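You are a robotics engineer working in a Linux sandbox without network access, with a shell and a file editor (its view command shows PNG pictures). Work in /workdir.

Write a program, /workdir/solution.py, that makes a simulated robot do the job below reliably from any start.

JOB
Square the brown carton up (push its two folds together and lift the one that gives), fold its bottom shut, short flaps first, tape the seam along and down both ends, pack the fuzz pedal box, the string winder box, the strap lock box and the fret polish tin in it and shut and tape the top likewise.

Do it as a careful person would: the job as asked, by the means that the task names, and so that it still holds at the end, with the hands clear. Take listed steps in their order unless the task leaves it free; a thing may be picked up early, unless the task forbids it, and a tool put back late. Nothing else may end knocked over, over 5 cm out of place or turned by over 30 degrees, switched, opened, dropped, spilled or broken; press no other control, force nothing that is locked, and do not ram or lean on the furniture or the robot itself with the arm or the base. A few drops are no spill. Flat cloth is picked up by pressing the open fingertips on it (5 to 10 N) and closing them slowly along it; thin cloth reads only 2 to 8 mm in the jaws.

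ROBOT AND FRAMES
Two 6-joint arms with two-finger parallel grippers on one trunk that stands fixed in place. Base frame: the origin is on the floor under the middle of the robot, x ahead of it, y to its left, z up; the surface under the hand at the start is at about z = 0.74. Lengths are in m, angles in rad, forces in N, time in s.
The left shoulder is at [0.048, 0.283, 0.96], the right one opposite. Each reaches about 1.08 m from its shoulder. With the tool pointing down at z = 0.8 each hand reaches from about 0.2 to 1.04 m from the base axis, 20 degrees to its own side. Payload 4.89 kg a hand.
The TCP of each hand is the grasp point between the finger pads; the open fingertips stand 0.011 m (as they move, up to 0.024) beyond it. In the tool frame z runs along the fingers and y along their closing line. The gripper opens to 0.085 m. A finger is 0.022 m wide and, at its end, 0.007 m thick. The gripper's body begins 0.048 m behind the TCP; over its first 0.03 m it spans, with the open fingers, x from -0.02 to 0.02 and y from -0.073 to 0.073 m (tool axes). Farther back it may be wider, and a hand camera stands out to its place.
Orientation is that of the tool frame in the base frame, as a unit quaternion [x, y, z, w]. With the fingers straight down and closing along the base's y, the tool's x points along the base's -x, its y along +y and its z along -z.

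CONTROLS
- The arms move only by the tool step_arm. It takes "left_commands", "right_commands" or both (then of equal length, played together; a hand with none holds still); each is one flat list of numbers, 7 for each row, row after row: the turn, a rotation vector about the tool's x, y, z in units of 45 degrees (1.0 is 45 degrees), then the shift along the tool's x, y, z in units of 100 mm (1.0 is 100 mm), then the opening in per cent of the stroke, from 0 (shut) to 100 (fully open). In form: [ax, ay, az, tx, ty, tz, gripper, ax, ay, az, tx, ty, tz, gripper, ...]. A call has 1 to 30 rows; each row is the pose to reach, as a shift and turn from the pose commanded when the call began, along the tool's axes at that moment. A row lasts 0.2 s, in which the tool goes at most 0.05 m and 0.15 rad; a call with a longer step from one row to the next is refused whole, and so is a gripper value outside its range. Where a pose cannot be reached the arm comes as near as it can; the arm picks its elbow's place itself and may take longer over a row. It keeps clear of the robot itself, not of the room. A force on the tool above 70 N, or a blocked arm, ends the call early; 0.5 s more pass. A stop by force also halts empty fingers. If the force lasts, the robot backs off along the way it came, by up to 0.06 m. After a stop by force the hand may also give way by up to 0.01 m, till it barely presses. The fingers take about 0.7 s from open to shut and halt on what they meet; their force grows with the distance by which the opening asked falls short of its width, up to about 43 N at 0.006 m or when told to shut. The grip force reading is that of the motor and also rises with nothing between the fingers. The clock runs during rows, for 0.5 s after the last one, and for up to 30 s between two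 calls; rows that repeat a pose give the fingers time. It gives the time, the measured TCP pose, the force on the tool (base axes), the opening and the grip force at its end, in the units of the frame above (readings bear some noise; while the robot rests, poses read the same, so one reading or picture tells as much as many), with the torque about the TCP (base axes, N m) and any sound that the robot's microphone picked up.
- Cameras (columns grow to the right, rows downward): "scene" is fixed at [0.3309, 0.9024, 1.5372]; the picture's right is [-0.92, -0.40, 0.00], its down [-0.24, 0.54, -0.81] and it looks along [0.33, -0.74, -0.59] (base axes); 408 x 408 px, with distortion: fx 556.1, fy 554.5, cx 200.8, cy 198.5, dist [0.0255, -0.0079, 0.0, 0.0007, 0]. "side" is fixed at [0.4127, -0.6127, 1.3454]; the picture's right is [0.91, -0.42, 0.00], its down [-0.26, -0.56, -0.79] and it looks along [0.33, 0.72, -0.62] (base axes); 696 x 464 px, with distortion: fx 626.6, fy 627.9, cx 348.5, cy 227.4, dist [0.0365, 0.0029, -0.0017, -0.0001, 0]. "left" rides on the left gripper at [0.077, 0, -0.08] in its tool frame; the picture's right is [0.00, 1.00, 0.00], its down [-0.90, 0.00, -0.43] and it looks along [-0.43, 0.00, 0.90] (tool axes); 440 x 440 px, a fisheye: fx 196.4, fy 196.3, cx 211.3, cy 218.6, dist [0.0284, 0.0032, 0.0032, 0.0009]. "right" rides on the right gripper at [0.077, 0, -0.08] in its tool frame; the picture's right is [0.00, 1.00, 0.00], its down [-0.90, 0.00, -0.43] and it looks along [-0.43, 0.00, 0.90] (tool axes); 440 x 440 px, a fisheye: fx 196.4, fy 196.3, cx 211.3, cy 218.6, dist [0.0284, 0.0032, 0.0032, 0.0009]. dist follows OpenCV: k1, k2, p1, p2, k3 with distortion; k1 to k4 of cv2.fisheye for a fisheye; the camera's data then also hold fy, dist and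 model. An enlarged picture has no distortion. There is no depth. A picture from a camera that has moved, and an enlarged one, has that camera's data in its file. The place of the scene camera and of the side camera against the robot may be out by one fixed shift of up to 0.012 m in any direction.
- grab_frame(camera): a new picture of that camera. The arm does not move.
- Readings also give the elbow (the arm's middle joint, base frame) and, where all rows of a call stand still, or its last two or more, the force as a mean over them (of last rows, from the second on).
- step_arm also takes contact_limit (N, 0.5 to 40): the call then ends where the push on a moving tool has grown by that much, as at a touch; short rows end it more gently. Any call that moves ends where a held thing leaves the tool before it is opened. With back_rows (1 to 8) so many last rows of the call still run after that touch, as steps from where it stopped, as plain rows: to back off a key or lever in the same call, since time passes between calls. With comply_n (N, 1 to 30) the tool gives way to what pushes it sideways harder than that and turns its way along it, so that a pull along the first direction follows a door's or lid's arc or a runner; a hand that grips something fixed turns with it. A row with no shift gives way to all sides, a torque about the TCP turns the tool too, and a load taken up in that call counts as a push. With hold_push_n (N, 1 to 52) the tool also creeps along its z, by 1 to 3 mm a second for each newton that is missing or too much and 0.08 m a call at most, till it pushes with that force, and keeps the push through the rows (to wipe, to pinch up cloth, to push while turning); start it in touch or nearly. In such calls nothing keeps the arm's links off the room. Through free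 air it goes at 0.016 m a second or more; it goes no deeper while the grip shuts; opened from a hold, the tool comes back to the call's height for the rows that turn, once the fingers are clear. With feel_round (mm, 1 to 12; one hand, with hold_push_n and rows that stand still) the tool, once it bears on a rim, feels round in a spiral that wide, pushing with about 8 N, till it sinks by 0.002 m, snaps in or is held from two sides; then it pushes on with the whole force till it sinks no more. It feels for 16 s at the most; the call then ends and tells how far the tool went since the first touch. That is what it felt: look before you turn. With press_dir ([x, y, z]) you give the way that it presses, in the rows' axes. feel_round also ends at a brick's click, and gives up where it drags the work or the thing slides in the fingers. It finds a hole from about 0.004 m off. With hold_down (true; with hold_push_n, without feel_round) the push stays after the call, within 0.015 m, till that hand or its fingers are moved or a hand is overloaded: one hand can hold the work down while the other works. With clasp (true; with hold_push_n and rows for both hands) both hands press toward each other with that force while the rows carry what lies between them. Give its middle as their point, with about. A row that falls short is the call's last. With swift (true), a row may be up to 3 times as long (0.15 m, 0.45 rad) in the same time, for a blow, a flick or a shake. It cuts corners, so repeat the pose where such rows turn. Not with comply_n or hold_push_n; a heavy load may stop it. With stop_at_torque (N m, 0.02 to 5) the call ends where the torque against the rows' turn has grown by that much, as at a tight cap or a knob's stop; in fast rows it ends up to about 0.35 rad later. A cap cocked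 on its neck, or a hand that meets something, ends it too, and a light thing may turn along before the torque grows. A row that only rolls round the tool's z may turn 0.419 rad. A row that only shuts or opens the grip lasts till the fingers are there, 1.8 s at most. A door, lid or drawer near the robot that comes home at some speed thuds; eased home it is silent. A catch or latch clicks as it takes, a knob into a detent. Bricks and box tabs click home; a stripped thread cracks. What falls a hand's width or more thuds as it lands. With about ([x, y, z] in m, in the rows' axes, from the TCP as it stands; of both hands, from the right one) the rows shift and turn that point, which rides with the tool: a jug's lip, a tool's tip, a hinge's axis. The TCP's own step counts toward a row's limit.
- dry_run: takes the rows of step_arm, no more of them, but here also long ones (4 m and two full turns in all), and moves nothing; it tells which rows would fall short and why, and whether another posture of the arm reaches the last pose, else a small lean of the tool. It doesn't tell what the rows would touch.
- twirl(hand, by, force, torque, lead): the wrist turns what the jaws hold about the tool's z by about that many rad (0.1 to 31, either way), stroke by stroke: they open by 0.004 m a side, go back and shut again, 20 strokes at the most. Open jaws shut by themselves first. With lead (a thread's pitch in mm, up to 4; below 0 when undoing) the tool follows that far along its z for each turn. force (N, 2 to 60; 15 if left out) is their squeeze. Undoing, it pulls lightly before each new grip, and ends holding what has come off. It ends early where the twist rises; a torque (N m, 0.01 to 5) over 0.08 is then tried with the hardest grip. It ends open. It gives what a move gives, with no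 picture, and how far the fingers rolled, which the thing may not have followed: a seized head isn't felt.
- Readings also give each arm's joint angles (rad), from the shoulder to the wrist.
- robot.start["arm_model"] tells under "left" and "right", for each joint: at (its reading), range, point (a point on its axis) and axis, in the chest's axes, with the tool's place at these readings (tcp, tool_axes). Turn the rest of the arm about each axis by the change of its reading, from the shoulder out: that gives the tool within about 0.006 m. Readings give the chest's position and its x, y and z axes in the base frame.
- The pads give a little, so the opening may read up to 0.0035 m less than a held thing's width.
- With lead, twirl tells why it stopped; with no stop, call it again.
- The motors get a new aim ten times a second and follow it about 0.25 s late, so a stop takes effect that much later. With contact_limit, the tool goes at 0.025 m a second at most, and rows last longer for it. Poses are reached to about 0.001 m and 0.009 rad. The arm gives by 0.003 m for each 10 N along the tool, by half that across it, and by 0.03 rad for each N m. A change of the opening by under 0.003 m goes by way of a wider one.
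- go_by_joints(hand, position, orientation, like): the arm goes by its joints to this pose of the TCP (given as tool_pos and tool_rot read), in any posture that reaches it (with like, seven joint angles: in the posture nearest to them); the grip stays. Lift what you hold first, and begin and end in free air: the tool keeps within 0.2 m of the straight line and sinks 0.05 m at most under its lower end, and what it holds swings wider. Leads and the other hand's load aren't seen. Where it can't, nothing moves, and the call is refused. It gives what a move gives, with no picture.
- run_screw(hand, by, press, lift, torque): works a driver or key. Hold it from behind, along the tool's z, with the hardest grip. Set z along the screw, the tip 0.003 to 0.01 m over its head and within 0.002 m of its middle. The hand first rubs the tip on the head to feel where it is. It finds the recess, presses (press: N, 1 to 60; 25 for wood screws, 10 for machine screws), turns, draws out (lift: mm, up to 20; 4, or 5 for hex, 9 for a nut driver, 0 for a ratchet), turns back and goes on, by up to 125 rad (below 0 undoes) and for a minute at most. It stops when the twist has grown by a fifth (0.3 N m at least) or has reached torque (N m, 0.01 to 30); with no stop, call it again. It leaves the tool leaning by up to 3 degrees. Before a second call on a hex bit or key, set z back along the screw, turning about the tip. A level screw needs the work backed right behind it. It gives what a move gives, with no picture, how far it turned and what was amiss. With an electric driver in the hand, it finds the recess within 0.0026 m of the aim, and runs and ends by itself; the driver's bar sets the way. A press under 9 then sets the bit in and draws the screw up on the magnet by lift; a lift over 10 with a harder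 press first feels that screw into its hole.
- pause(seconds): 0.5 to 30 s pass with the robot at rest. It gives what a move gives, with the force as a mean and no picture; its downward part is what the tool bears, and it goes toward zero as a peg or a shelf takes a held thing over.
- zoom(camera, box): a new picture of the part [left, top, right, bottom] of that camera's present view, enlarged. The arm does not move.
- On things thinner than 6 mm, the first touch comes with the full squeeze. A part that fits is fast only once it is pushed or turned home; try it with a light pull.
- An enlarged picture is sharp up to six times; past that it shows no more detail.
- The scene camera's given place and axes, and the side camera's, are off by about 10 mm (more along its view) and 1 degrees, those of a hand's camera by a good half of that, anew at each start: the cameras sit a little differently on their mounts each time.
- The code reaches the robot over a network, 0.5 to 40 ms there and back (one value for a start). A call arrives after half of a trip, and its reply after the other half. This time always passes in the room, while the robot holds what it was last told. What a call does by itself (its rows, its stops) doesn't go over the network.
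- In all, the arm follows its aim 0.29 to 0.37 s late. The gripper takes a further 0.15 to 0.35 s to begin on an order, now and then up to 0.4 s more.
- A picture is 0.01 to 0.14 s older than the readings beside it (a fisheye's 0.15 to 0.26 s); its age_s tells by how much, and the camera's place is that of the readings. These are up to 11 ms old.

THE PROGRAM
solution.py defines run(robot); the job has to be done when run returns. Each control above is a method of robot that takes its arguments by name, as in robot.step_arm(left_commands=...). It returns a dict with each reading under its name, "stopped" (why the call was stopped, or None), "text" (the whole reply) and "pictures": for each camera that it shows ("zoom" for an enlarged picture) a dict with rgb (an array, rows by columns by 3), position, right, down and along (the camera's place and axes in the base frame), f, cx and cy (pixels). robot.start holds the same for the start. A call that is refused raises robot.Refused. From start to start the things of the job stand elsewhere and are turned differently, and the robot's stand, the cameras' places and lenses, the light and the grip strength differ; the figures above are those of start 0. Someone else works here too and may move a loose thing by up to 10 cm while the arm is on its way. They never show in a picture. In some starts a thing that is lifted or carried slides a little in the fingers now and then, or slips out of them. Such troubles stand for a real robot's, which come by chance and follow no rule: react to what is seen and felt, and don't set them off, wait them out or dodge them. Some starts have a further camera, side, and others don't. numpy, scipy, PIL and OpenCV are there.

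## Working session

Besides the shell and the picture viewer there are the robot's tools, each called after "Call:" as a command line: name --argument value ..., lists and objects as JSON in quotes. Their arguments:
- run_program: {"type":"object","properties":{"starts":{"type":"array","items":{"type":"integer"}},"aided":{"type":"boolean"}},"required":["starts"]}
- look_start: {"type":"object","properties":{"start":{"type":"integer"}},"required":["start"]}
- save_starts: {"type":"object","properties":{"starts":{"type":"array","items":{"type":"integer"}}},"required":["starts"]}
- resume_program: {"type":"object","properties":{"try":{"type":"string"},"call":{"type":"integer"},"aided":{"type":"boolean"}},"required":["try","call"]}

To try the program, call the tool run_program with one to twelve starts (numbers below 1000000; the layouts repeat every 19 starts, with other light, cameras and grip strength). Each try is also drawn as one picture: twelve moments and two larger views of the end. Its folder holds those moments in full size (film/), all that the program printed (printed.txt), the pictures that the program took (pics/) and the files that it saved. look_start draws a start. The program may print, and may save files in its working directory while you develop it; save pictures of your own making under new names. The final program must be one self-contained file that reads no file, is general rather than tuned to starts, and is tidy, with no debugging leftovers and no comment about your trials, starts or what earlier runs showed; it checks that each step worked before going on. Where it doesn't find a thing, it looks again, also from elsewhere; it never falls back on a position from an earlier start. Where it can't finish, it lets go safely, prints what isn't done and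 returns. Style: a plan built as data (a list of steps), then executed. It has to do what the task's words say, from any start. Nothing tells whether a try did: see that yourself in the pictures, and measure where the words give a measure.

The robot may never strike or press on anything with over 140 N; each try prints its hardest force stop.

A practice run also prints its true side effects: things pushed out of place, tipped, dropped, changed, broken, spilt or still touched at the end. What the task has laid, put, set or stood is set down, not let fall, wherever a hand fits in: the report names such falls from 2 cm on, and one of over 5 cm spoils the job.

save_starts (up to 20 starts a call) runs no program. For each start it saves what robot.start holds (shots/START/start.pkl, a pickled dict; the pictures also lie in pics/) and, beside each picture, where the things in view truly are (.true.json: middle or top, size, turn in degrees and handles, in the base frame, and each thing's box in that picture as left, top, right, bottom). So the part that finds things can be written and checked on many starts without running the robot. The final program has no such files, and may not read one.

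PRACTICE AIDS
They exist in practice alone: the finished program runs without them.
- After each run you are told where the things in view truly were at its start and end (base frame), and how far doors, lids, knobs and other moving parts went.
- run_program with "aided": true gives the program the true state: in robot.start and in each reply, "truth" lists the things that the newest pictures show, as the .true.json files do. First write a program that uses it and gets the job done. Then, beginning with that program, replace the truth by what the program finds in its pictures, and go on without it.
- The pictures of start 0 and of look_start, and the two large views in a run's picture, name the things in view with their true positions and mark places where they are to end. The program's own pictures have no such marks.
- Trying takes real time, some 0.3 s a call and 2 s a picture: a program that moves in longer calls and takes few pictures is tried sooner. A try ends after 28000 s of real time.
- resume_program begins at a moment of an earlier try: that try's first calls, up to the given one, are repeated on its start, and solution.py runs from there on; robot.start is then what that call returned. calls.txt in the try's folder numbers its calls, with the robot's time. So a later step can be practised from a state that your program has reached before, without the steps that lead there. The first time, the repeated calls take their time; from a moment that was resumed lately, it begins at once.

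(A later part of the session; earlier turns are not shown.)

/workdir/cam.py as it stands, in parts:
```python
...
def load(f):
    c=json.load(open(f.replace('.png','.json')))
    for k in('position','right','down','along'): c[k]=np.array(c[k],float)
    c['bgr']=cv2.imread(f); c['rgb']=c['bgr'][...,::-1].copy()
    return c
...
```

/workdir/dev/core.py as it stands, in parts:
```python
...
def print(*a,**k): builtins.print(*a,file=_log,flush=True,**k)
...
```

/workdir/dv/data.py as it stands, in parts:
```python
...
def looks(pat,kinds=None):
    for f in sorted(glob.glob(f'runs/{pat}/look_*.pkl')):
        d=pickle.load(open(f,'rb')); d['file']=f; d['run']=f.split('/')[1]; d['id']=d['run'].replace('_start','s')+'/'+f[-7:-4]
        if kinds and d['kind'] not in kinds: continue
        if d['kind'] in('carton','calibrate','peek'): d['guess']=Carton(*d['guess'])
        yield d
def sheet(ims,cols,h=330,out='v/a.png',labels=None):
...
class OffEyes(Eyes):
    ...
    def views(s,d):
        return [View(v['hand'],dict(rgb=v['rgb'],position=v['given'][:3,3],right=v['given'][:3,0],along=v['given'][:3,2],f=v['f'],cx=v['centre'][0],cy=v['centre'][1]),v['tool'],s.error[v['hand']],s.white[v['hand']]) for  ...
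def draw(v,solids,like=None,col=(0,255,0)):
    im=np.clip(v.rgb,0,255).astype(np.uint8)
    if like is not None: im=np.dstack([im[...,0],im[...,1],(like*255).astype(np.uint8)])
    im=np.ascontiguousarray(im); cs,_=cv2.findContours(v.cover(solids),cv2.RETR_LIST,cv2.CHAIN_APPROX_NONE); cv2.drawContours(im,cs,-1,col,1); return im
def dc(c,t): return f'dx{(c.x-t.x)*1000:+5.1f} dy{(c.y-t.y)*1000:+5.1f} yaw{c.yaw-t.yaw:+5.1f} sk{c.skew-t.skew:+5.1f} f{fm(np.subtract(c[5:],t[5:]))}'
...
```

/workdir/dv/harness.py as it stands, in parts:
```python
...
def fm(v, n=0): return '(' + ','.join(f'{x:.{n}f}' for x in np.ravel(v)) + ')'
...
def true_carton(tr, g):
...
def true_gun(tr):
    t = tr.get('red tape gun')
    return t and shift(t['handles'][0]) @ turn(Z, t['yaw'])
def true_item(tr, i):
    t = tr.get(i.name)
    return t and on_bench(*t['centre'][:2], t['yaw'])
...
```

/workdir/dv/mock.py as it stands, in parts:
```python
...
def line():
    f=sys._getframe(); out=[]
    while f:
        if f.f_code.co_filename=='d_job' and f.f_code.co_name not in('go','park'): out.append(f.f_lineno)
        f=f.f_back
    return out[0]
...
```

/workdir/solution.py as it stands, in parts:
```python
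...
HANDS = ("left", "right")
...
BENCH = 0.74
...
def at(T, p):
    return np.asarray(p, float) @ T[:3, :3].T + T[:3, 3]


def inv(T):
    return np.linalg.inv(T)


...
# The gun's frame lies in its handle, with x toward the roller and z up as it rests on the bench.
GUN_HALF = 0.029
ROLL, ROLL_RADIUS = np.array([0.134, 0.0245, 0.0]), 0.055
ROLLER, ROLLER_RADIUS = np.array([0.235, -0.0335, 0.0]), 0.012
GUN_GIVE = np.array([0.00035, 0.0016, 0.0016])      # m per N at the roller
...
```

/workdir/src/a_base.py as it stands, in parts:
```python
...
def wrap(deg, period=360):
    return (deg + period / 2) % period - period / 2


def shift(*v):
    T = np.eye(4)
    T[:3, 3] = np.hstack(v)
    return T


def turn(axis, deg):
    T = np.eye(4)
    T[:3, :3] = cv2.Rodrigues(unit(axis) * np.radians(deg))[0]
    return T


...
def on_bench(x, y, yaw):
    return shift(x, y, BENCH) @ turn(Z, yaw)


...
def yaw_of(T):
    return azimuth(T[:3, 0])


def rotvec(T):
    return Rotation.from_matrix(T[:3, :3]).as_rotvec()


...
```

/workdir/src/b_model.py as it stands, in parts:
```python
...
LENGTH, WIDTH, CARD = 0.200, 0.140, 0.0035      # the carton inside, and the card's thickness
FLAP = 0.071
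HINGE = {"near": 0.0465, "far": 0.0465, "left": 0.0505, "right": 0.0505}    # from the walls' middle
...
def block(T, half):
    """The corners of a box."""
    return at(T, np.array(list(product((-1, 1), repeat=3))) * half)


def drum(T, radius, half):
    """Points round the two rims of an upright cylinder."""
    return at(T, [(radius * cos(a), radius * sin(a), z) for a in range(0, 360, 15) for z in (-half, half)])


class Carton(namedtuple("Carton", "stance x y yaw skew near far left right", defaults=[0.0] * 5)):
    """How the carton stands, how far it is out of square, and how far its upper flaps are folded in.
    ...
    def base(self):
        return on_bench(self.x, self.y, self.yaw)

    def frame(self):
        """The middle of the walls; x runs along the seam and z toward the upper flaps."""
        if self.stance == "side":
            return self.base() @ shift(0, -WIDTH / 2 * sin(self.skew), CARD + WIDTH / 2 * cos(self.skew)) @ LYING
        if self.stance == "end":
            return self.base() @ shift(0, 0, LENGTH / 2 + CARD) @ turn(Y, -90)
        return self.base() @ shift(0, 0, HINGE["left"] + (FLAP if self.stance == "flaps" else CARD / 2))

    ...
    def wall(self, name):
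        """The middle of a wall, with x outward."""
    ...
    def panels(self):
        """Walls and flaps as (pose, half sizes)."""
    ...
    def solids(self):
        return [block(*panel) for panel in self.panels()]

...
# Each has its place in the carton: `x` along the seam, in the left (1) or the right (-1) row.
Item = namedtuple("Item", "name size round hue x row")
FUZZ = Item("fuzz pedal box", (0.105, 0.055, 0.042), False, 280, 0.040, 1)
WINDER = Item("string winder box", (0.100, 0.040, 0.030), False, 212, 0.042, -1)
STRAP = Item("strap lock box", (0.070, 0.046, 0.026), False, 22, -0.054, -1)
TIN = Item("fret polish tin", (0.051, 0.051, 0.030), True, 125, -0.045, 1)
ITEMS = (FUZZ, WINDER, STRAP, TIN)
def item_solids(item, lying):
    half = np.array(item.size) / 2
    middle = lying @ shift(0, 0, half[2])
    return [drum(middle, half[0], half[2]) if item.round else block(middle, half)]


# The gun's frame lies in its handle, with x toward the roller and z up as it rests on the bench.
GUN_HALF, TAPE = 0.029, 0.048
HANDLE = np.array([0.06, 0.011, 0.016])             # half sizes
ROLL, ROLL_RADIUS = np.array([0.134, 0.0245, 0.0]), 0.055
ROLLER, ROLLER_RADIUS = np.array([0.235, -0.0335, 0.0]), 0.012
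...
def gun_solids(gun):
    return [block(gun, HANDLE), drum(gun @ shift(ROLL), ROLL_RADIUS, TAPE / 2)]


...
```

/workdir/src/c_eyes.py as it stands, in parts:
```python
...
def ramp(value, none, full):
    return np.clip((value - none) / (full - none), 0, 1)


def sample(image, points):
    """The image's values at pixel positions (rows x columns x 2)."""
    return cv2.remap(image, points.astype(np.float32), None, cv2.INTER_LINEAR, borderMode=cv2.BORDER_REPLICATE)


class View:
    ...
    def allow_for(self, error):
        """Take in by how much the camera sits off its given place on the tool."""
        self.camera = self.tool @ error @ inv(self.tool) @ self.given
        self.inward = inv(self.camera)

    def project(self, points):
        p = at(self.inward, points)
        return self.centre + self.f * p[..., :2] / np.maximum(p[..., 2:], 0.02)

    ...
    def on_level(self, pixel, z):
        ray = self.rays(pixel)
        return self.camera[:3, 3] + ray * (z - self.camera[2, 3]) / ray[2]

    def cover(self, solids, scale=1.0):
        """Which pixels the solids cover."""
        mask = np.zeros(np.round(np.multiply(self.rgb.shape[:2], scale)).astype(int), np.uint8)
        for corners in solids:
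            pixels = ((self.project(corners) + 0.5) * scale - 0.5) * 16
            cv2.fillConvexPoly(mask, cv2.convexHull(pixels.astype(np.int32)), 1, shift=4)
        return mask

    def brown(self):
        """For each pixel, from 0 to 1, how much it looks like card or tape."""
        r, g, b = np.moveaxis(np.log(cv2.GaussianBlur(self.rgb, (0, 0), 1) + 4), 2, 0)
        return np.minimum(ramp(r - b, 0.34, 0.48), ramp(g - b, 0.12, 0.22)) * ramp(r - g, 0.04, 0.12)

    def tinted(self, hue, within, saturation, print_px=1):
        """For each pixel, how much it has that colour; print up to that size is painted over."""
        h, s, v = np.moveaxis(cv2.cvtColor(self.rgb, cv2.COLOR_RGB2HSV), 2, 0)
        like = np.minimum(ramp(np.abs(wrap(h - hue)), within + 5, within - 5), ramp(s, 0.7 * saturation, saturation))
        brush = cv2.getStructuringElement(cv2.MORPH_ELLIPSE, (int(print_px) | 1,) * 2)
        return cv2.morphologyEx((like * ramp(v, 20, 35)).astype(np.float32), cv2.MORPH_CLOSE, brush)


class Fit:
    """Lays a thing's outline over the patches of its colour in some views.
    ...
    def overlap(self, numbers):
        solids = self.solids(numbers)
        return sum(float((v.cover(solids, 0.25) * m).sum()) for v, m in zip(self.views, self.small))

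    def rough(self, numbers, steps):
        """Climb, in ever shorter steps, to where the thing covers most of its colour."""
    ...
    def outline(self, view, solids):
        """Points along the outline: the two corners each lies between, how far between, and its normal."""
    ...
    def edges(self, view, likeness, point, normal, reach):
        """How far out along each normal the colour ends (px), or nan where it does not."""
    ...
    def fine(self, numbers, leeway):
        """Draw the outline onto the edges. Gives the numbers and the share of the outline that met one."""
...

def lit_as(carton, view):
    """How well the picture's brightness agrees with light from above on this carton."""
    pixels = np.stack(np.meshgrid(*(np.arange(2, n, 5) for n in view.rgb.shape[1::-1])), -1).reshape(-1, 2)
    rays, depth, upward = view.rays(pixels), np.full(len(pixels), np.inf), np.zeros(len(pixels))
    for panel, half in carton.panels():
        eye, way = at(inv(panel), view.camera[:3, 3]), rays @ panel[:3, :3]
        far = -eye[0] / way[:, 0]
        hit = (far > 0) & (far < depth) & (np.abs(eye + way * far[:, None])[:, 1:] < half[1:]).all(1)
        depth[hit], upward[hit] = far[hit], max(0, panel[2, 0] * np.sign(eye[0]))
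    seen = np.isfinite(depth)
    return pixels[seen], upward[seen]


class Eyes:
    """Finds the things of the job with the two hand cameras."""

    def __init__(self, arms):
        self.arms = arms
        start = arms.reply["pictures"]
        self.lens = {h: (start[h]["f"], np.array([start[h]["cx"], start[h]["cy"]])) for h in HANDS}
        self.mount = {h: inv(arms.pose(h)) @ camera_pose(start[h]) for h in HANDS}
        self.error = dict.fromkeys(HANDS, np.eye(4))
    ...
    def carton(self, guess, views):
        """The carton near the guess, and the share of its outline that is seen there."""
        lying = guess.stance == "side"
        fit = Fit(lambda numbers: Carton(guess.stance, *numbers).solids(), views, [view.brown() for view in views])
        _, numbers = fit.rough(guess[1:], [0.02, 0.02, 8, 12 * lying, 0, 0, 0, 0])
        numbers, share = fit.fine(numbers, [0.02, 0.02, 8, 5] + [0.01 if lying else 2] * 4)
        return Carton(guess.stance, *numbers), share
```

View /workdir/v/a.png

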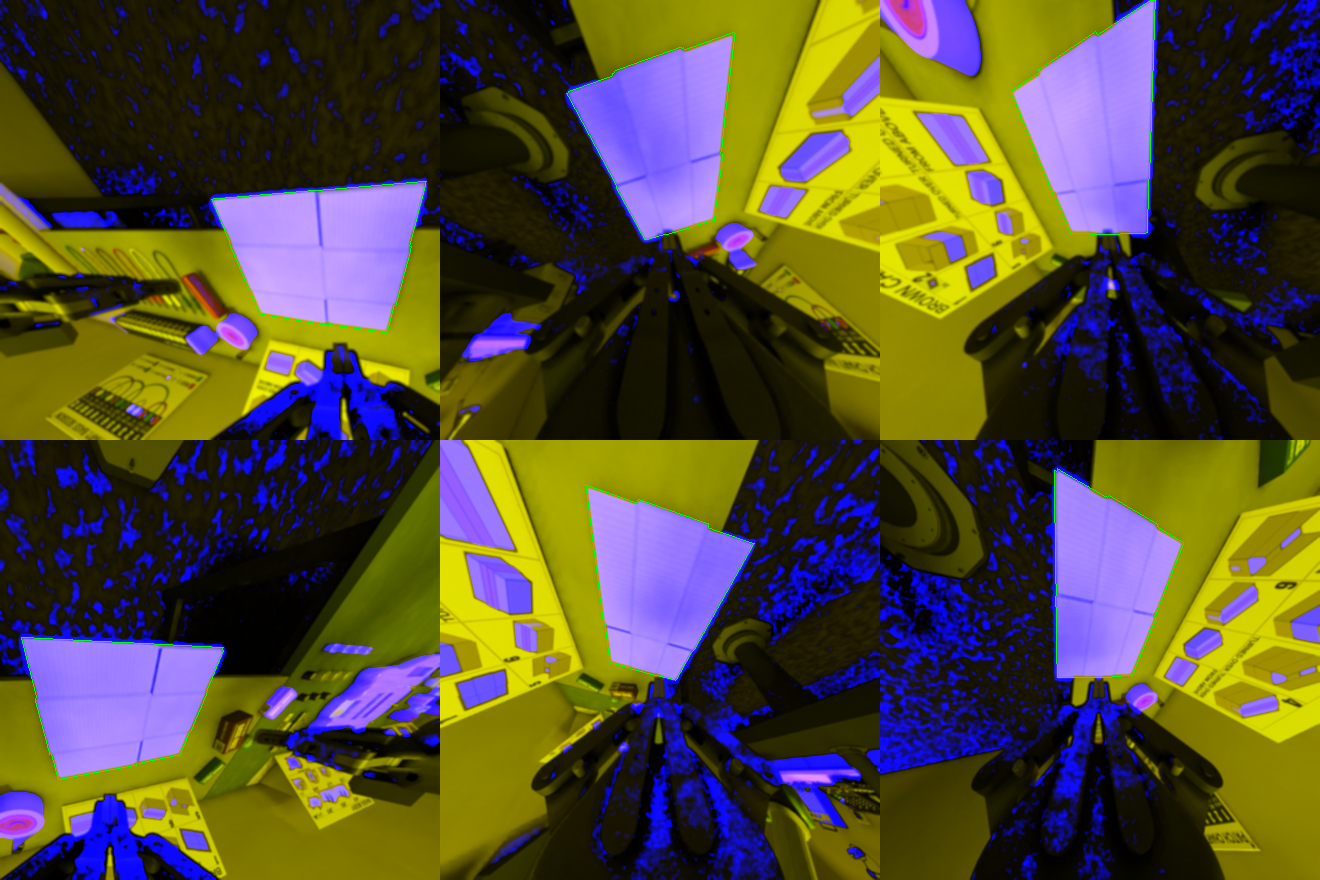

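```bash
cd /workdir; cat > dv/x2.py <<'E'
exec(open('/workdir/dv/data.py').read())
CAL=pickle.load(open('dv/cal.pkl','rb')); ims=[];lb=[]
for run in sys.argv[1:]:
    for d in looks(run,['carton']):
        e=OffEyes(d); e.error,e.white=CAL.get(d['run']) or CAL['032_start0']; V=e.views(d); t=true_carton(d['truth'],d['guess']); t0=time.time()
        c,sh=e.carton(d['guess'],V)[:2]
        print(d['id'],f'{t.stance:6s}',len(V),f'sk{t.skew:3.0f}',dc(c,t),'%.2f %.1fs'%(sh,time.time()-t0),'true',fm(t[5:]))
        if sh<.7 or np.hypot(c.x-t.x,c.y-t.y)>.004:
            for v in V: ims.append(draw(v,c.solids(),v.brown())); lb.append(d['id'])
if ims: sheet(ims[:12],4,330,labels=lb)
E
python3 dv/x2.py 046_start7 046_start15 046_start4 046_start17
```

```text
046s7/012 side   2 sk 88 dx -0.8 dy +1.2 yaw +0.6 sk +0.5 f(0,-0,-0,-0) 0.97 0.3s true (-0,0,0,0)
046s7/038 side   2 sk 76 dx -1.1 dy +1.8 yaw +0.6 sk +0.5 f(0,0,-0,-0) 0.98 0.4s true (-0,0,0,0)
046s7/049 side   2 sk  1 dx +0.2 dy +1.3 yaw +0.8 sk -0.2 f(0,0,-0,0) 0.92 0.4s true (-0,0,0,0)
046s7/060 flaps  2 sk  0 dx +1.2 dy +2.0 yaw +0.8 sk +0.5 f(1,2,1,-1) 0.78 0.5s true (0,-0,0,0)
046s7/069 flaps  2 sk  8 dx +0.9 dy +1.9 yaw +0.9 sk +0.1 f(0,1,2,1) 0.81 0.4s true (0,-0,0,0)
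046s7/077 flaps  2 sk  2 dx +0.4 dy +2.5 yaw +0.5 sk -0.2 f(1,1,1,0) 0.73 0.3s true (0,61,-1,0)
046s7/085 flaps  2 sk  3 dx +0.7 dy +1.1 yaw +0.7 sk -0.5 f(1,0,1,1) 0.78 0.3s true (60,60,-1,0)
046s7/101 flaps  2 sk  2 dx +0.2 dy +1.1 yaw +1.0 sk +0.4 f(-3,-4,-1,-0) 0.81 0.3s true (88,89,53,44)
046s7/155 end    2 sk  0 dx +0.6 dy +4.1 yaw +0.6 sk -4.9 f(0,1,-2,-0) 0.69 0.2s true (0,0,1,0)
046s7/168 bottom 2 sk -2 dx +0.9 dy +1.7 yaw +0.8 sk -0.3 f(5,1,1,2) 0.84 0.2s true (0,0,1,0)
046s7/180 bottom 2 sk -2 dx +0.6 dy +1.7 yaw +0.8 sk -0.6 f(0,0,1,2) 0.84 0.2s true (0,0,1,0)
046s7/196 bottom 1 sk -2 dx +0.8 dy +2.0 yaw +0.7 sk -0.4 f(6,1,1,2) 0.84 0.2s true (0,0,-2,-1)
046s7/209 bottom 1 sk -3 dx -0.9 dy +2.1 yaw +1.4 sk -1.3 f(6,-1,-0,1) 0.79 0.3s true (0,0,-1,-1)
046s7/224 bottom 1 sk -2 dx +0.9 dy +1.8 yaw +0.8 sk -0.9 f(6,0,1,2) 0.83 0.3s true (0,0,-1,-1)
046s7/239 bottom 1 sk -2 dx +1.0 dy +1.4 yaw +0.7 sk -0.4 f(8,1,1,2) 0.86 0.2s true (0,0,-1,-1)
046s7/248 bottom 2 sk -3 dx +1.3 dy +1.6 yaw +0.8 sk +0.3 f(0,1,1,3) 0.81 0.3s true (0,0,-1,-0)
046s7/256 bottom 2 sk -2 dx +0.5 dy +1.8 yaw +0.8 sk -0.4 f(1,-0,0,2) 0.84 0.2s true (0,62,-1,-0)
046s7/264 bottom 2 sk -2 dx +0.6 dy +1.8 yaw +0.8 sk -0.4 f(-2,0,0,1) 0.86 0.2s true (63,62,-1,-0)
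046s7/280 bottom 2 sk -2 dx +0.7 dy +1.6 yaw +0.7 sk -0.4 f(-4,4,0,2) 0.79 0.2s true (89,88,53,44)
046s15/012 side   2 sk 88 dx -1.7 dy +1.2 yaw +0.6 sk +0.3 f(0,-0,-0,-0) 0.98 0.2s true (-0,0,0,0)
046s15/038 side   2 sk 76 dx -1.5 dy +0.7 yaw +0.5 sk -0.2 f(0,0,-0,-0) 0.96 0.2s true (-0,0,0,0)
046s15/049 side   2 sk  1 dx -0.9 dy +0.7 yaw +0.7 sk -0.2 f(0,0,-0,-0) 0.87 0.2s true (-0,0,0,0)
046s15/062 flaps  2 sk  0 dx -0.3 dy +0.7 yaw +0.6 sk -0.2 f(0,1,1,-1) 0.79 0.2s true (0,-0,0,0)
046s15/071 flaps  2 sk  8 dx -0.3 dy +1.2 yaw +1.0 sk +0.1 f(1,1,2,1) 0.82 0.2s true (0,-0,0,0)
046s15/079 flaps  2 sk  3 dx -0.2 dy +1.3 yaw +0.4 sk -0.4 f(0,1,-0,1) 0.74 0.2s true (0,61,-1,0)
046s15/087 flaps  2 sk  3 dx -0.3 dy +0.7 yaw +0.7 sk -0.7 f(1,0,1,1) 0.80 0.3s true (61,61,-1,0)
046s15/103 flaps  2 sk  2 dx +0.0 dy +0.7 yaw +0.5 sk +0.1 f(-4,-5,-1,-1) 0.77 0.2s true (88,89,53,44)
046s15/157 end    2 sk  0 dx -0.4 dy +2.6 yaw +0.4 sk -3.8 f(-5,0,-3,2) 0.68 0.2s true (0,-0,1,0)
046s15/170 bottom 2 sk -3 dx +0.2 dy +0.9 yaw +0.7 sk -0.2 f(5,1,0,2) 0.83 0.2s true (0,0,1,0)
046s15/182 bottom 2 sk -3 dx +0.0 dy +1.0 yaw +0.7 sk -0.2 f(6,1,1,2) 0.84 0.2s true (0,0,1,0)
046s15/196 bottom 1 sk -2 dx -0.0 dy +0.8 yaw +0.6 sk -0.7 f(5,1,1,2) 0.78 0.2s true (0,0,-0,-2)
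046s15/209 bottom 1 sk -2 dx -0.0 dy +0.9 yaw +0.8 sk -0.4 f(6,1,1,2) 0.80 0.2s true (0,0,-0,-1)
046s15/224 bottom 1 sk -2 dx -0.1 dy +0.7 yaw +0.7 sk -0.9 f(7,1,1,2) 0.83 0.2s true (0,0,-0,-1)
046s15/239 bottom 1 sk -2 dx -0.2 dy +1.2 yaw +0.6 sk -0.7 f(7,0,1,2) 0.81 0.2s true (0,0,-0,-1)
046s15/248 bottom 2 sk -2 dx +0.1 dy +0.8 yaw +0.5 sk -0.4 f(0,1,1,3) 0.80 0.2s true (0,0,-0,-1)
046s15/256 bottom 2 sk -3 dx -0.7 dy +1.2 yaw +0.7 sk -0.2 f(1,0,0,1) 0.84 0.2s true (0,62,-0,-1)
046s15/264 bottom 2 sk -2 dx +0.0 dy +1.0 yaw +0.6 sk -0.7 f(-2,0,0,1) 0.87 0.2s true (63,62,-0,-1)
046s15/280 bottom 2 sk -2 dx -0.0 dy +1.0 yaw +0.6 sk -0.5 f(-4,0,0,2) 0.78 0.2s true (89,88,53,44)
046s4/012 side   2 sk 88 dx -1.1 dy +0.9 yaw +0.2 sk +0.3 f(0,-0,-0,-0) 0.94 0.2s true (-0,0,0,0)
046s4/038 side   2 sk 76 dx -0.9 dy +0.6 yaw +0.2 sk -0.0 f(0,-0,-0,-0) 0.93 0.2s true (-0,0,0,0)
046s4/049 side   2 sk 51 dx -0.6 dy +1.0 yaw +0.2 sk -0.4 f(0,-0,-0,-0) 0.81 0.6s true (-0,0,0,0)
046s17/012 side   2 sk 88 dx -0.7 dy +0.8 yaw +0.5 sk +0.6 f(0,0,-0,-0) 0.91 0.2s true (-0,0,0,0)
046s17/038 side   2 sk 75 dx -0.9 dy +0.8 yaw +0.5 sk +0.3 f(0,0,-0,-0) 0.89 0.3s true (-0,0,0,0)
046s17/049 side   2 sk -0 dx -0.4 dy +1.0 yaw +0.6 sk -0.0 f(0,-0,-0,0) 0.77 0.2s true (-0,0,0,0)
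046s17/060 flaps  2 sk  1 dx -0.2 dy +0.8 yaw +0.7 sk +0.2 f(0,-0,0,-0) 0.80 0.2s true (0,-0,0,0)
046s17/069 flaps  2 sk  8 dx -0.5 dy +1.0 yaw +0.4 sk -0.3 f(1,1,1,1) 0.82 0.2s true (0,-0,0,0)
046s17/077 flaps  2 sk  3 dx -0.6 dy +2.0 yaw +0.1 sk -0.7 f(1,2,0,1) 0.79 0.2s true (0,60,-1,0)
046s17/085 flaps  2 sk  2 dx -0.3 dy +0.6 yaw +0.6 sk +0.3 f(1,0,1,1) 0.81 0.2s true (61,60,-1,0)
```

```bash
cd /workdir; python3 - <<'E'
s=open('src/b_model.py').read()
s=s.replace("return self.base() @ shift(0, 0, LENGTH / 2 + CARD) @ turn(Y, -90)","return self.base() @ shift(0, 0, LENGTH / 2 + CARD) @ turn(Y, -90) @ turn(Z, self.skew)")
open('src/b_model.py','w').write(s)
E
cat > dv/x1.py <<'E'
exec(open('/workdir/dv/data.py').read())
CAL=pickle.load(open('dv/cal.pkl','rb'))
def sol(c,m):
    under = 0 if c.stance in ("side", "flaps") else 90; out=[]
    for name, hinge in HINGE.items():
        F = c.wall(name); short=name in ("near", "far"); half = (WIDTH if short else LENGTH) / 2; fl=FLAP+m[0 if short else 1]
        out.append(block(F, np.array([CARD / 2+m[6], half+m[2 if short else 3], hinge])))
        for end, fold in ((1, getattr(c, name)), (-1, under)):
            leaf = shift(0, 0, end * hinge) @ turn(Y, -end * fold) @ shift(0, 0, end * fl / 2)
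            out.append(block(F @ leaf, np.array([CARD / 2+m[6], half - 0.003+m[4 if short else 5], fl / 2])))
    return out
for run in ('046_start7','046_start15','046_start17'):
    D=[d for d in looks(run,['carton','calibrate','peek'])]; e=OffEyes(D[0]); e.error,e.white=CAL[run]; e.error=dict(e.error)
    items=[]
    for d in D:
        t=true_carton(d['truth'],d['guess'])
        for v in e.views(d): items.append((v,t,v.brown()))
    p=np.zeros(19)
    for k,h in enumerate(HANDS):
        S=inv(e.mount[h])@e.error[h]@e.mount[h]; p[6*k:6*k+6]=np.r_[S[:3,3],rotvec(S)]
    def setp(p):
        for k,h in enumerate(HANDS):
            S=shift(p[6*k:6*k+3]); S[:3,:3]=cv2.Rodrigues(p[6*k+3:6*k+6])[0]; e.error[h]=e.mount[h]@S@inv(e.mount[h])
        for v,_,_ in items: v.allow_for(e.error[v.hand])
    print(run,'before',fm(p[:3]*1e3,1),fm(np.degrees(p[3:6]),2),fm(p[6:9]*1e3,1),fm(np.degrees(p[9:12]),2))
    F=Fit(None,[],[])
    for reach in (5,3):
        setp(p); found=[]
        for v,t,m in items:
            i,j,s,n,pt=F.outline(v,sol(t,p[12:])); o=F.edges(v,m,pt,n,reach); ok=np.isfinite(o); found.append((v,t,i[ok],j[ok],s[ok],n[ok],((pt*n).sum(1)+o)[ok]))
        def res(p):
            setp(p); r=[]
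            for v,t,i,j,s,n,g in found:
                px=v.project(np.vstack(sol(t,p[12:]))); r.append(((px[i]*(1-s)+px[j]*s)*n).sum(1)-g)
            return np.concatenate(r)
        r=_lsq(res,p,loss='cauchy',x_scale=.003,max_nfev=6); p=r.x
    print('   after ',fm(p[:3]*1e3,1),fm(np.degrees(p[3:6]),2),fm(p[6:9]*1e3,1),fm(np.degrees(p[9:12]),2),'model',fm(p[12:]*1e3,1),'med',np.median(np.abs(r.fun)).round(2))
    pickle.dump((e.error,e.white),open(f'dv/cal_{run}.pkl','wb'))
E
python3 dv/x1.py
```

```text
046_start7 before (-5.1,1.2,-5.9) (-0.30,0.82,0.11) (-0.7,2.5,-2.0) (0.07,-0.04,-0.32)
   after  (-3.4,2.0,-4.0) (-0.05,0.03,0.55) (-1.1,0.5,-1.7) (-0.12,-0.43,0.39) model (-0.4,-0.4,0.5,-0.1,0.2,-0.5,-1.0) med 0.47
046_start15 before (-1.1,-2.3,-4.5) (0.01,0.82,-1.00) (0.7,2.9,1.2) (-0.12,0.90,0.26)
   after  (0.2,-1.5,-2.9) (0.11,0.21,-0.52) (0.3,1.6,2.1) (-0.29,0.60,0.89) model (-0.4,-0.3,0.3,-0.2,-0.1,-0.5,-0.9) med 0.45
046_start17 before (-4.8,-1.1,2.0) (1.09,0.27,-0.58) (-3.1,-2.4,6.7) (-0.14,0.74,-0.27)
   after  (-3.6,-1.6,1.6) (0.88,-0.28,-0.15) (-2.5,-4.0,5.5) (-0.49,0.38,0.17) model (-0.4,0.0,0.8,0.6,0.1,0.1,-0.5) med 0.37
```

```bash
cd /workdir; cat > dv/x1.py <<'E'
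exec(open('/workdir/dv/data.py').read())
CAL=pickle.load(open('dv/cal.pkl','rb')); ims=[]
def score(c,V,M,lit):
    tot=0
    for v,m,l in zip(V,M,lit):
        px,up=lit_as(c,v); b=m[px[:,1],px[:,0]]; g=ramp(v.rgb[px[:,1],px[:,0],1]/l,.35,.75)
        tot+=(b*(1-1.5*np.abs(g-ramp(up,.15,.85)))-.5).sum()
    return tot
for run in ('046_start7','046_start15','046_start13'):
    D=list(looks(run,['carton'])); e=OffEyes(D[0]); e.error,e.white=CAL[run]
    V=e.views(D[0]); t=true_carton(D[0]['truth'],D[0]['guess']); lit={v.hand:np.median(v.rgb[...,1][v.cover(t.solids())>0]) for v in V}
    for d in D:
        t=true_carton(d['truth'],d['guess'])
        if t.stance in('side','end') or len(d['views'])<2: continue
        V=e.views(d); M=[v.brown() for v in V]; c,sh=e.carton(d['guess'],V); out=[]; t0=time.time()
        for n in HINGE:
            A=np.arange(0,100,5); S=np.array([score(c._replace(**{n:a}),V,M,[lit[v.hand] for v in V]) for a in A]); k=S.argmax()
            out.append(f'{n} {getattr(t,n):3.0f}->{A[k]:3d} ({S[k]-S[np.abs(A-A[k])>20].max():3.0f})')
        print(d['id'],' '.join(out),'%.1fs'%(time.time()-t0))
E
python3 dv/x1.py
```

```text
046s7/060 near   0-> 15 ( 66) far  -0->  0 ( 33) left   0-> 45 ( 84) right   0-> 20 (380) 0.8s
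046s7/069 near   0-> 15 (284) far  -0-> 40 ( 36) left   0-> 20 ( 85) right   0-> 15 (359) 0.8s
046s7/077 near   0-> 15 (269) far  61-> 60 (173) left  -1-> 15 ( 94) right   0-> 15 (309) 1.1s
046s7/085 near  60-> 60 (140) far  60-> 60 (184) left  -1->  0 (101) right   0->  0 (190) 1.1s
046s7/101 near  88-> 95 (  8) far  89-> 45 ( 48) left  53-> 60 ( 63) right  44-> 60 (107) 1.2s
046s7/168 near   0->  0 (119) far   0-> 40 ( 73) left   1->  0 (145) right   0->  0 (125) 1.1s
046s7/180 near   0->  5 (241) far   0-> 40 ( 43) left   1->  0 (188) right   0->  0 (211) 1.2s
046s7/248 near   0-> 20 (358) far   0-> 40 ( 89) left  -1-> 20 (106) right  -0-> 15 (454) 1.2s
046s7/256 near   0-> 15 (274) far  62-> 65 (174) left  -1-> 20 (166) right  -0->  0 (250) 1.1s
046s7/264 near  63-> 60 (157) far  62-> 60 (167) left  -1->  0 (147) right  -0->  0 (355) 1.1s
046s7/280 near  89-> 95 (  3) far  88-> 45 ( 85) left  53-> 60 ( 92) right  44-> 60 (134) 1.0s
046s15/062 near   0->  0 ( 59) far  -0->  0 ( 83) left   0-> 35 ( 38) right   0->  0 (112) 1.1s
046s15/071 near   0->  0 (235) far  -0-> 30 ( 12) left   0->  0 ( 87) right   0->  0 (310) 1.2s
046s15/079 near   0->  0 (186) far  61-> 60 (180) left  -1->  0 (107) right   0->  0 (280) 1.2s
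046s15/087 near  61-> 60 (135) far  61-> 60 (191) left  -1->  0 (170) right   0->  0 (357) 1.2s
046s15/103 near  88-> 95 (  4) far  89-> 50 ( 37) left  53-> 60 ( 67) right  44-> 60 (113) 1.2s
046s15/170 near   0->  0 (180) far   0-> 35 ( 37) left   1->  0 (240) right   0->  0 (243) 1.2s
046s15/182 near   0->  5 (299) far   0-> 35 ( 27) left   1->  0 (257) right   0->  0 (291) 1.2s
046s15/248 near   0->  0 (219) far   0-> 30 (  6) left  -0-> 10 (266) right  -1->  0 (390) 0.8s
046s15/256 near   0-> 10 (368) far  62-> 60 (183) left  -0-> 10 (278) right  -1->  0 (403) 1.0s
046s15/264 near  63-> 60 (146) far  62-> 60 (174) left  -0->  0 (349) right  -1->  0 (630) 0.7s
046s15/280 near  89->  0 ( 43) far  88-> 45 ( 86) left  53-> 60 (104) right  44-> 60 (148) 0.7s
046s13/061 near   0->  0 ( 71) far  -0->  0 ( 80) left   0-> 35 ( 44) right   0->  0 (114) 0.7s
046s13/070 near   0->  0 (207) far  -0-> 35 ( 26) left   0->  0 ( 62) right   0->  0 (197) 0.8s
046s13/078 near   0->  0 ( 90) far  59-> 60 (182) left  -2->  0 ( 66) right   0->  0 (201) 0.8s
046s13/086 near  60-> 60 (130) far  58-> 60 (206) left  -1->  0 (198) right   0->  0 (422) 0.7s
```

```bash
cd /workdir; cat > dv/x3.py <<'E'
exec(open('/workdir/dv/data.py').read())
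CAL=pickle.load(open('dv/cal.pkl','rb')); ims=[]
def ortho(v,T,z,r=.17,c=(.09,0)):
    g=np.arange(-r,r,.0007); P=at(T,np.stack(np.broadcast_arrays(c[0]+g[None,:],c[1]-g[:,None],z),-1)); im=np.clip(sample(v.rgb,v.project(P)),0,255).astype(np.uint8)
    for k in np.arange(-.1,.3,.05): x=int((k-c[0]+r)/.0007); cv2.line(im,(x,0),(x,999),(0,255,0) if abs(k)<1e-6 else (0,0,0),1)
    y=int(r/.0007); cv2.line(im,(0,y),(999,y),(0,255,0),1); return im[120:360]
for run in ('046_start7','046_start15'):
    for d in list(looks(run,['gun']))[-1:]:
        e=OffEyes(d); e.error,e.white=pickle.load(open(f'dv/cal_{run}.pkl','rb')); v=e.views(d)[0]; G=true_gun(d['truth']); print(d['truth']['red tape gun'])
        ims+=[ortho(v,G,.016),ortho(v,G,.026)]
sheet(ims,2,360)
for d in looks('046_start15',['item']):
    print(d['id'],[(i.name[:5],d['truth'][i.name]['centre'],d['truth'][i.name]['yaw']) for i in ITEMS if i.name in d['truth']])
E
python3 dv/x3.py; sed -n '/== 17/,/== 18/p' runs/046_start15/log.txt | cut -c1-150
```

```text
{'name': 'red tape gun', 'centre': [0.822, -0.405, 0.769], 'size': [0.307, 0.125, 0.058], 'yaw': -14.0, 'tilt': 0, 'foot_top_z': [0.74, 0.798], 'handles': [[0.727, -0.399, 0.769]]}
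{'name': 'red tape gun', 'centre': [0.758, -0.526, 0.769], 'size': [0.307, 0.125, 0.058], 'yaw': 6.0, 'tilt': 0, 'foot_top_z': [0.74, 0.798], 'handles': [[0.667, -0.553, 0.769]]}
046s15/185 [('fuzz ', [0.65, -0.01, 0.761], 0.0), ('strin', [0.861, 0.007, 0.755], -16.0), ('strap', [0.65, 0.058, 0.753], -174.0), ('fret ', [0.764, 0.097, 0.755], -132.0)]
046s15/198 [('fuzz ', [0.691, -0.147, 0.768], 1.0), ('strin', [0.861, 0.007, 0.755], -16.0), ('strap', [0.65, 0.058, 0.753], -174.0), ('fret ', [0.764, 0.097, 0.755], -132.0)]
046s15/211 [('fuzz ', [0.692, -0.139, 0.768], 0.0), ('strin', [0.692, -0.22, 0.762], -1.0), ('strap', [0.65, 0.058, 0.753], -174.0), ('fret ', [0.764, 0.097, 0.755], -132.0)]
046s15/226 [('fuzz ', [0.691, -0.139, 0.768], 0.0), ('strin', [0.692, -0.22, 0.762], -1.0), ('strap', [0.597, -0.215, 0.76], 2.0), ('fret ', [0.764, 0.097, 0.755], -132.0)]
== 17 pack the string winder box (783 s)
[197] pack:306 l(786,14,944) F(-0.1,0.0,-0.1) g62
[199] pack:310 l(845,12,830) F(0.3,-0.1,-0.2) g64
[200] pack:311 l(857,8,772) F(0.0,-0.1,0.0) g64
[201] pack:312 l(857,8,772) F(-0.0,-0.0,-0.1) g40
[202] pack:313 l(857,8,822) F(0.7,-0.2,-0.5) g40
[203] pack:314 l(689,-179,960) F(0.0,0.3,-0.7) g40
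[204] pack:315 l(688,-207,795) F(0.1,-1.4,1.8) g40
[205] pack:316 l(689,-206,794) F(-0.2,-0.4,-0.3) g40
    >> touch
[206] pack:317 l(688,-207,794) F(-0.1,0.2,0.1) g46
[207] pack:318 l(688,-177,960) F(-0.1,-0.9,1.6) g46
[208] inspec:41 l(626,-15,1064) F(-0.4,0.1,0.4) g46
   GUESS bottom 651,-177 y-0.4 s-2.1 f(0,0,-0,-2) 
   TRUE  bottom 651,-181 y-0.0 s-2.5 f(0,0,-0,-1) rms0.4 tilt90 low{'l': 90.0, 'n': 89.7}
     in: fuzz p (41,42,28) y0 t0
     in: string (41,-39,22) y-1 t0
== 18 pack the strap lock box (829 s)
```

View /workdir/v/a.png

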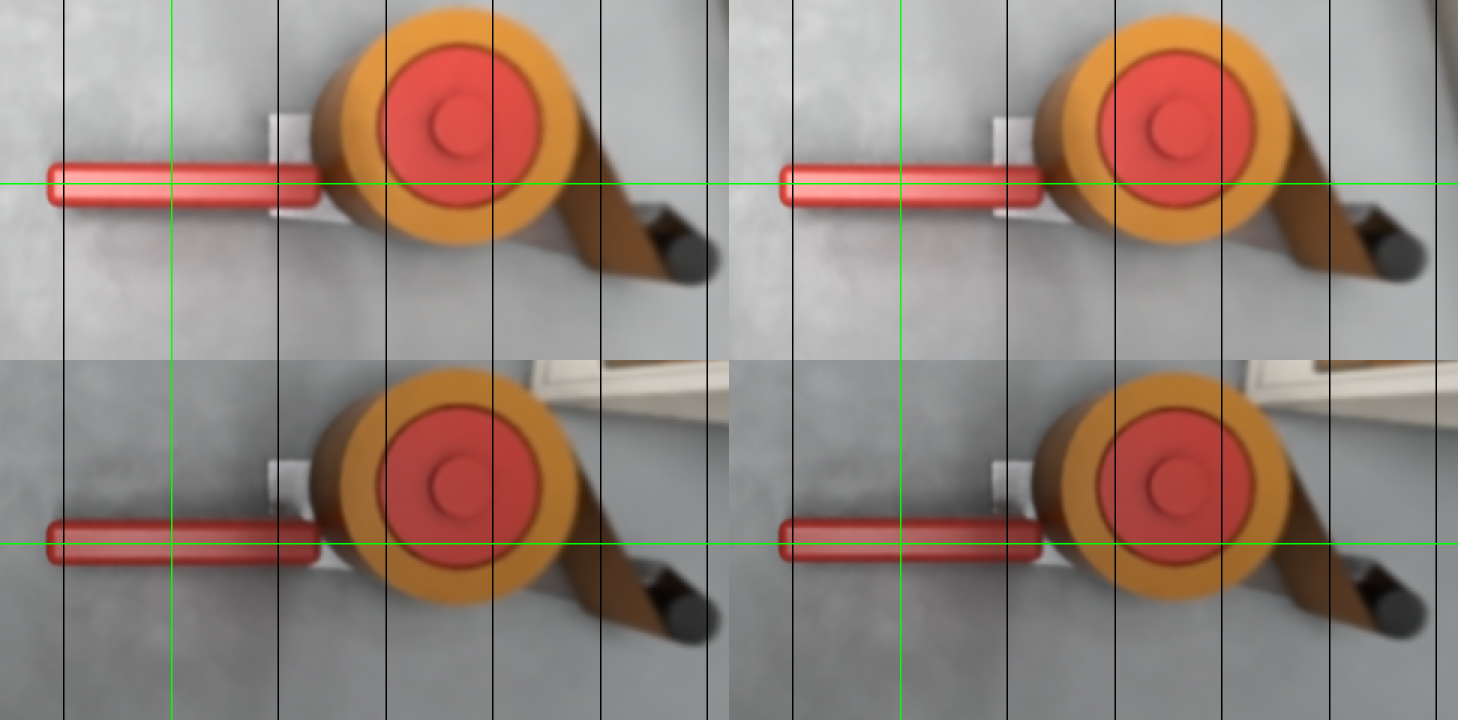

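```bash
cd /workdir; grep SEEN runs/046*/log.txt | cut -c1-120; python3 -c "
import json;L=json.load(open('layouts.json'));print(L[15]);print(L[10])"; cat > dv/x1.py <<'E'
exec(open('/workdir/dv/data.py').read())
CAL=pickle.load(open('dv/cal.pkl','rb')); ims=[]
for run in ('046_start7','046_start13'):
    D=list(looks(run,['carton'])); e=OffEyes(D[0]); e.error,e.white=CAL[run]
    for d in D:
        t=true_carton(d['truth'],d['guess'])
        if t.stance in('side','end') or len(d['views'])<2 or abs(t.yaw+15)>9: continue
        V=e.views(d); M=[v.brown() for v in V]; c,sh=e.carton(d['guess'],V); out=[]
        F=Fit(lambda n:Carton(c.stance,*n).solids(),V,M)
        for n in HINGE:
            A=np.arange(0,81,20); S=np.array([F.overlap(c._replace(**{n:a})[1:]) for a in A]); out.append(f'{n} {getattr(t,n):3.0f}:'+fm(S-S.max()))
        print(d['id'],' '.join(out))
E
python3 dv/x1.py
```

```text
runs/046_start13/log.txt:   SEEN side 809,-157 y9.0 s88.0 f(0,0,0,0) layout 13 gun (0.817,-0.498,0.769)
runs/046_start14/log.txt:   SEEN side 848,-121 y-13.0 s88.0 f(0,0,0,0) layout 14 gun (0.817,-0.448,0.769)
runs/046_start15/log.txt:   SEEN side 713,-180 y0.0 s88.0 f(0,0,0,0) layout 10 gun (0.667,-0.548,0.769)
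runs/046_start17/log.txt:   SEEN side 739,-225 y12.0 s88.0 f(0,0,0,0) layout 17 gun (0.767,-0.598,0.769)
runs/046_start4/log.txt:   SEEN side 679,-85 y14.0 s88.0 f(0,0,0,0) layout 4 gun (0.667,-0.448,0.769)
runs/046_start7/log.txt:   SEEN side 698,-35 y-15.0 s88.0 f(0,0,0,0) layout 7 gun (0.667,-0.398,0.769)
{'off': [-0.05, -0.15], 'C': [0.7130000000000001, -0.18, 0.0], 'fuzz pedal box': [0.65, -0.01, 0.0], 'string winder box': [0.861, 0.007, -16.0], 'strap lock box': [0.65, 0.058, -174.0], 'fret polish tin': [0.764, 0.097, -132.0]}
{'off': [-0.05, -0.15], 'C': [0.7130000000000001, -0.18, 0.0], 'fuzz pedal box': [0.65, -0.01, 0.0], 'string winder box': [0.79, -0.01, 0.0], 'strap lock box': [0.639, 0.146, -157.0], 'fret polish tin': [0.819, 0.099, 24.0]}
046s7/069 near   0:(0,-32,-41,-43,-42) far  -0:(0,-21,-84,-101,-102) left   0:(0,-72,-190,-224,-225) right   0:(0,-99,-230,-231,-231)
046s7/077 near   0:(0,-39,-58,-63,-57) far  61:(-133,-41,0,-10,-10) left  -1:(0,-96,-209,-242,-227) right   0:(0,-116,-206,-203,-217)
046s7/085 near  60:(-217,-26,-5,-0,0) far  60:(-85,0,-0,-5,-5) left  -1:(0,-79,-206,-236,-240) right   0:(0,-153,-298,-282,-279)
046s7/101 near  88:(-139,-64,-55,-20,0) far  89:(-117,-28,-2,-12,0) left  53:(-318,-205,-51,0,-4) right  44:(-257,-141,-13,0,-16)
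046s7/248 near   0:(-20,0,-0,-0,-0) far   0:(0,-101,-219,-228,-229) left  -1:(0,-111,-313,-372,-372) right  -0:(0,-133,-335,-336,-339)
046s7/256 near   0:(-36,-0,0,0,0) far  62:(-125,-112,-10,-0,0) left  -1:(0,-127,-331,-384,-360) right  -0:(0,-140,-342,-344,-332)
046s7/264 near  63:(-90,0,0,0,0) far  62:(-144,-123,-6,-0,0) left  -1:(0,-134,-340,-371,-349) right  -0:(0,-159,-356,-359,-344)
046s7/280 near  89:(-96,-105,-94,-48,0) far  88:(-110,-93,-24,-22,0) left  53:(-484,-310,-85,0,-2) right  44:(-444,-244,-1,-1,0)
046s13/070 near   0:(0,-38,-46,-48,-45) far  -0:(0,-31,-98,-112,-112) left   0:(0,-77,-191,-232,-232) right   0:(0,-90,-228,-228,-229)
046s13/078 near   0:(0,-32,-52,-56,-50) far  59:(-135,-55,0,-9,-9) left  -2:(0,-116,-228,-261,-246) right   0:(0,-99,-186,-177,-192)
046s13/086 near  60:(-193,-25,-4,-0,0) far  58:(-90,-2,0,-5,-5) left  -1:(0,-92,-197,-228,-233) right   0:(0,-134,-273,-269,-269)
```

```bash
cd /workdir; python3 - <<'E'
s=open('src/b_model.py').read()
s=s.replace('''    return [block(gun, HANDLE), drum(gun @ shift(ROLL), ROLL_RADIUS, TAPE / 2)]''','''    """Its red parts: the handle and the face of the hub."""
    return [block(gun @ shift(0.006, 0, 0), [0.063, 0.0105, 0.014]), drum(gun @ shift(ROLL) @ shift(0, 0, HUB_Z), HUB_R, 0.0002)]''')
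s=s.replace("GUN_HALF, TAPE = 0.029, 0.048\nHANDLE = np.array([0.06, 0.011, 0.016])             # half sizes\n","GUN_HALF = 0.029\nHUB_Z, HUB_R = 0.02, 0.037\n")
open('src/b_model.py','w').write(s)
s=open('src/c_eyes.py').read()
a=s.index('def lit_as'); b=s.index('class Eyes')
s=s[:a]+'''def spot(solids, views, maps, height, yaws, near, within):
    """The best-fitting (x, y, yaw) of a thing on the bench near a place, or None if there is no good one."""
    fit, found = Fit(lambda numbers: solids(on_bench(*numbers)), views, maps), []
    for view, likeness in zip(views, maps):
        _, _, stats, centres = cv2.connectedComponentsWithStats((likeness > 0.5).astype(np.uint8))
        for area, centre in sorted(zip(stats[1:, 4], map(tuple, centres[1:])), reverse=True)[:8]:
            x, y, _ = view.on_level(centre, BENCH + height)
            if np.hypot(x - near[0], y - near[1]) > within or area < 0.15 * view.cover(fit.solids([x, y, 0])).sum():
                continue
            _, numbers = max((fit.rough([x, y, yaw], [0.016, 0.016, 16]) for yaw in yaws), key=lambda t: t[0])
            numbers, share = fit.fine(numbers, [0.01, 0.01, 10])
            covered = sum(v.cover(fit.solids(numbers), 0.25).sum() for v in views)
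            found.append((share * (0.5 + fit.overlap(numbers) / max(covered, 1)), numbers))
    worth, numbers = max(found, key=lambda t: t[0], default=(0, None))
    spot.worth = worth
    return numbers if worth > 0.35 else None


def likeness_of_light(carton, view, brown, lit):
    """How well the picture agrees with this carton, whose faces are the brighter the more they face up."""
    pixels = np.stack(np.meshgrid(*(np.arange(2, n, 5) for n in view.rgb.shape[1::-1])), -1).reshape(-1, 2)
    rays, depth, upward = view.rays(pixels), np.full(len(pixels), np.inf), np.zeros(len(pixels))
    for panel, half in carton.panels():
        eye, way = at(inv(panel), view.camera[:3, 3]), rays @ panel[:3, :3]
        far = -eye[0] / way[:, 0]
        hit = (far > 0) & (far < depth) & (np.abs(eye + way * far[:, None])[:, 1:] < half[1:]).all(1)
        depth[hit], upward[hit] = far[hit], panel[2, 0] * np.sign(eye[0])
    seen = np.isfinite(depth)
    column, row = pixels[seen].T
    unlike = np.abs(ramp(view.rgb[row, column, 1] / lit, 0.35, 0.75) - ramp(upward[seen], 0.15, 0.85))
    return (brown[row, column] * (1 - 1.5 * unlike) - 0.5).sum()


'''+s[b:]+'''
    def item(self, item, views, near, within):
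        """How a thing to pack lies, or None."""
        print_px = [0.016 * v.f / np.linalg.norm(v.camera[:3, 3] - [*near[:2], BENCH]) for v in views]
        maps = [v.tinted(*item.colour, px) for v, px in zip(views, print_px)]
        found = spot(lambda T: item_solids(item, T), views, maps, item.size[2] * 0.8,
                     (0,) if item.round else (0, 60, 120), near, within)
        return None if found is None else on_bench(*found)

    def gun(self, views, near, within):
        """How the tape gun lies, or None."""
        def solids(T):
            return gun_solids(T @ shift(0, 0, GUN_HALF) @ shift(-ROLL))

        found = spot(solids, views, [v.tinted(2, 12, 0.25, 5) for v in views], 0.05, range(0, 360, 30), near, within)
        return None if found is None else on_bench(*found) @ shift(0, 0, GUN_HALF) @ shift(-ROLL)
'''
open('src/c_eyes.py','w').write(s)
s=open('src/b_model.py').read()
s=s.replace('"name size round hue x row"','"name size round colour x row"').replace("False, 280,","False, (275, 25, 0.3),").replace("False, 212,","False, (215, 20, 0.35),").replace("False, 22,","False, (22, 13, 0.62),").replace("True, 125,","True, (135, 35, 0.25),")
open('src/b_model.py','w').write(s)
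E
cat > dv/x3.py <<'E'
exec(open('/workdir/dv/data.py').read())
CAL=pickle.load(open('dv/cal.pkl','rb')); ims=[];lb=[]
def dT(A,B,per=360): return 'NONE' if A is None else f'{fm((A[:2,3]-B[:2,3])*1e3,1)} {wrap(yaw_of(A)-yaw_of(B),per):+.1f}'
for d in looks('04[456]*',['gun','item']):
    e=OffEyes(d); e.error,e.white=CAL.get(d['run']) or CAL['032_start0']; V=e.views(d); t0=time.time()
    if d['kind']=='gun':
        G=true_gun(d['truth']); F=e.gun(V,at(d['guess'],ROLL),.2); print(d['id'],'gun',dT(F,G),'%.2f %.1fs'%(spot.worth,time.time()-t0))
        if F is not None and len(ims)<2: ims.append(draw(V[0],gun_solids(F),V[0].tinted(2,12,.25,5))); lb.append(d['id'])
    else:
        i=[k for k in ITEMS if k.name==d['item'][0]][0]; G=true_item(d['truth'],i); F=e.item(i,V,d['guess'][:3,3],.15); print(d['id'],i.name[:6],dT(F,G,180),'%.2f %.1fs'%(spot.worth,time.time()-t0))
        if d['run'] in('046_start7','044_start0') or spot.worth<.6: ims.append(draw(V[0],item_solids(i,G if F is None else F),V[0].tinted(*i.colour,17))); lb.append(d['id'])
sheet(ims[:12],4,300,labels=lb)
E
python3 dv/x3.py
```

```text
044s0/184 fuzz p (0.2,0.8) -0.1 0.62 0.1s
044s0/199 string (0.5,0.9) +0.5 0.68 0.1s
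044s0/212 strap  (0.2,0.7) -0.1 0.74 0.1s
044s0/227 fret p NONE 0.28 0.1s
045s0/185 fuzz p (0.3,0.8) +0.0 0.59 0.1s
045s0/200 string (0.1,1.0) +0.5 0.68 0.1s
045s0/213 strap  (0.0,0.4) +0.1 0.73 0.1s
045s0/228 fret p NONE 0.31 0.1s
045s0/285 gun (-0.1,-0.6) +0.6 0.85 0.8s
046s15/105 gun (-0.4,-0.6) +1.4 0.79 0.7s
046s15/185 fuzz p (-0.6,0.3) +0.6 0.88 0.1s
046s15/198 string (-1.1,1.4) +1.6 0.88 0.0s
046s15/211 strap  (0.4,1.2) +0.3 0.70 0.0s
046s15/226 fret p NONE 0.30 0.1s
046s15/282 gun (-1.7,-0.4) +1.3 0.80 0.6s
046s7/103 gun (0.4,0.9) +1.3 0.83 0.6s
046s7/183 fuzz p (0.3,1.6) +0.1 0.68 0.1s
046s7/198 string (0.7,0.7) +1.1 0.82 0.0s
046s7/211 strap  (-0.3,0.7) +0.3 0.81 0.1s
046s7/226 fret p NONE 0.21 0.1s
046s7/282 gun (-0.6,0.4) +1.1 0.82 0.6s
```

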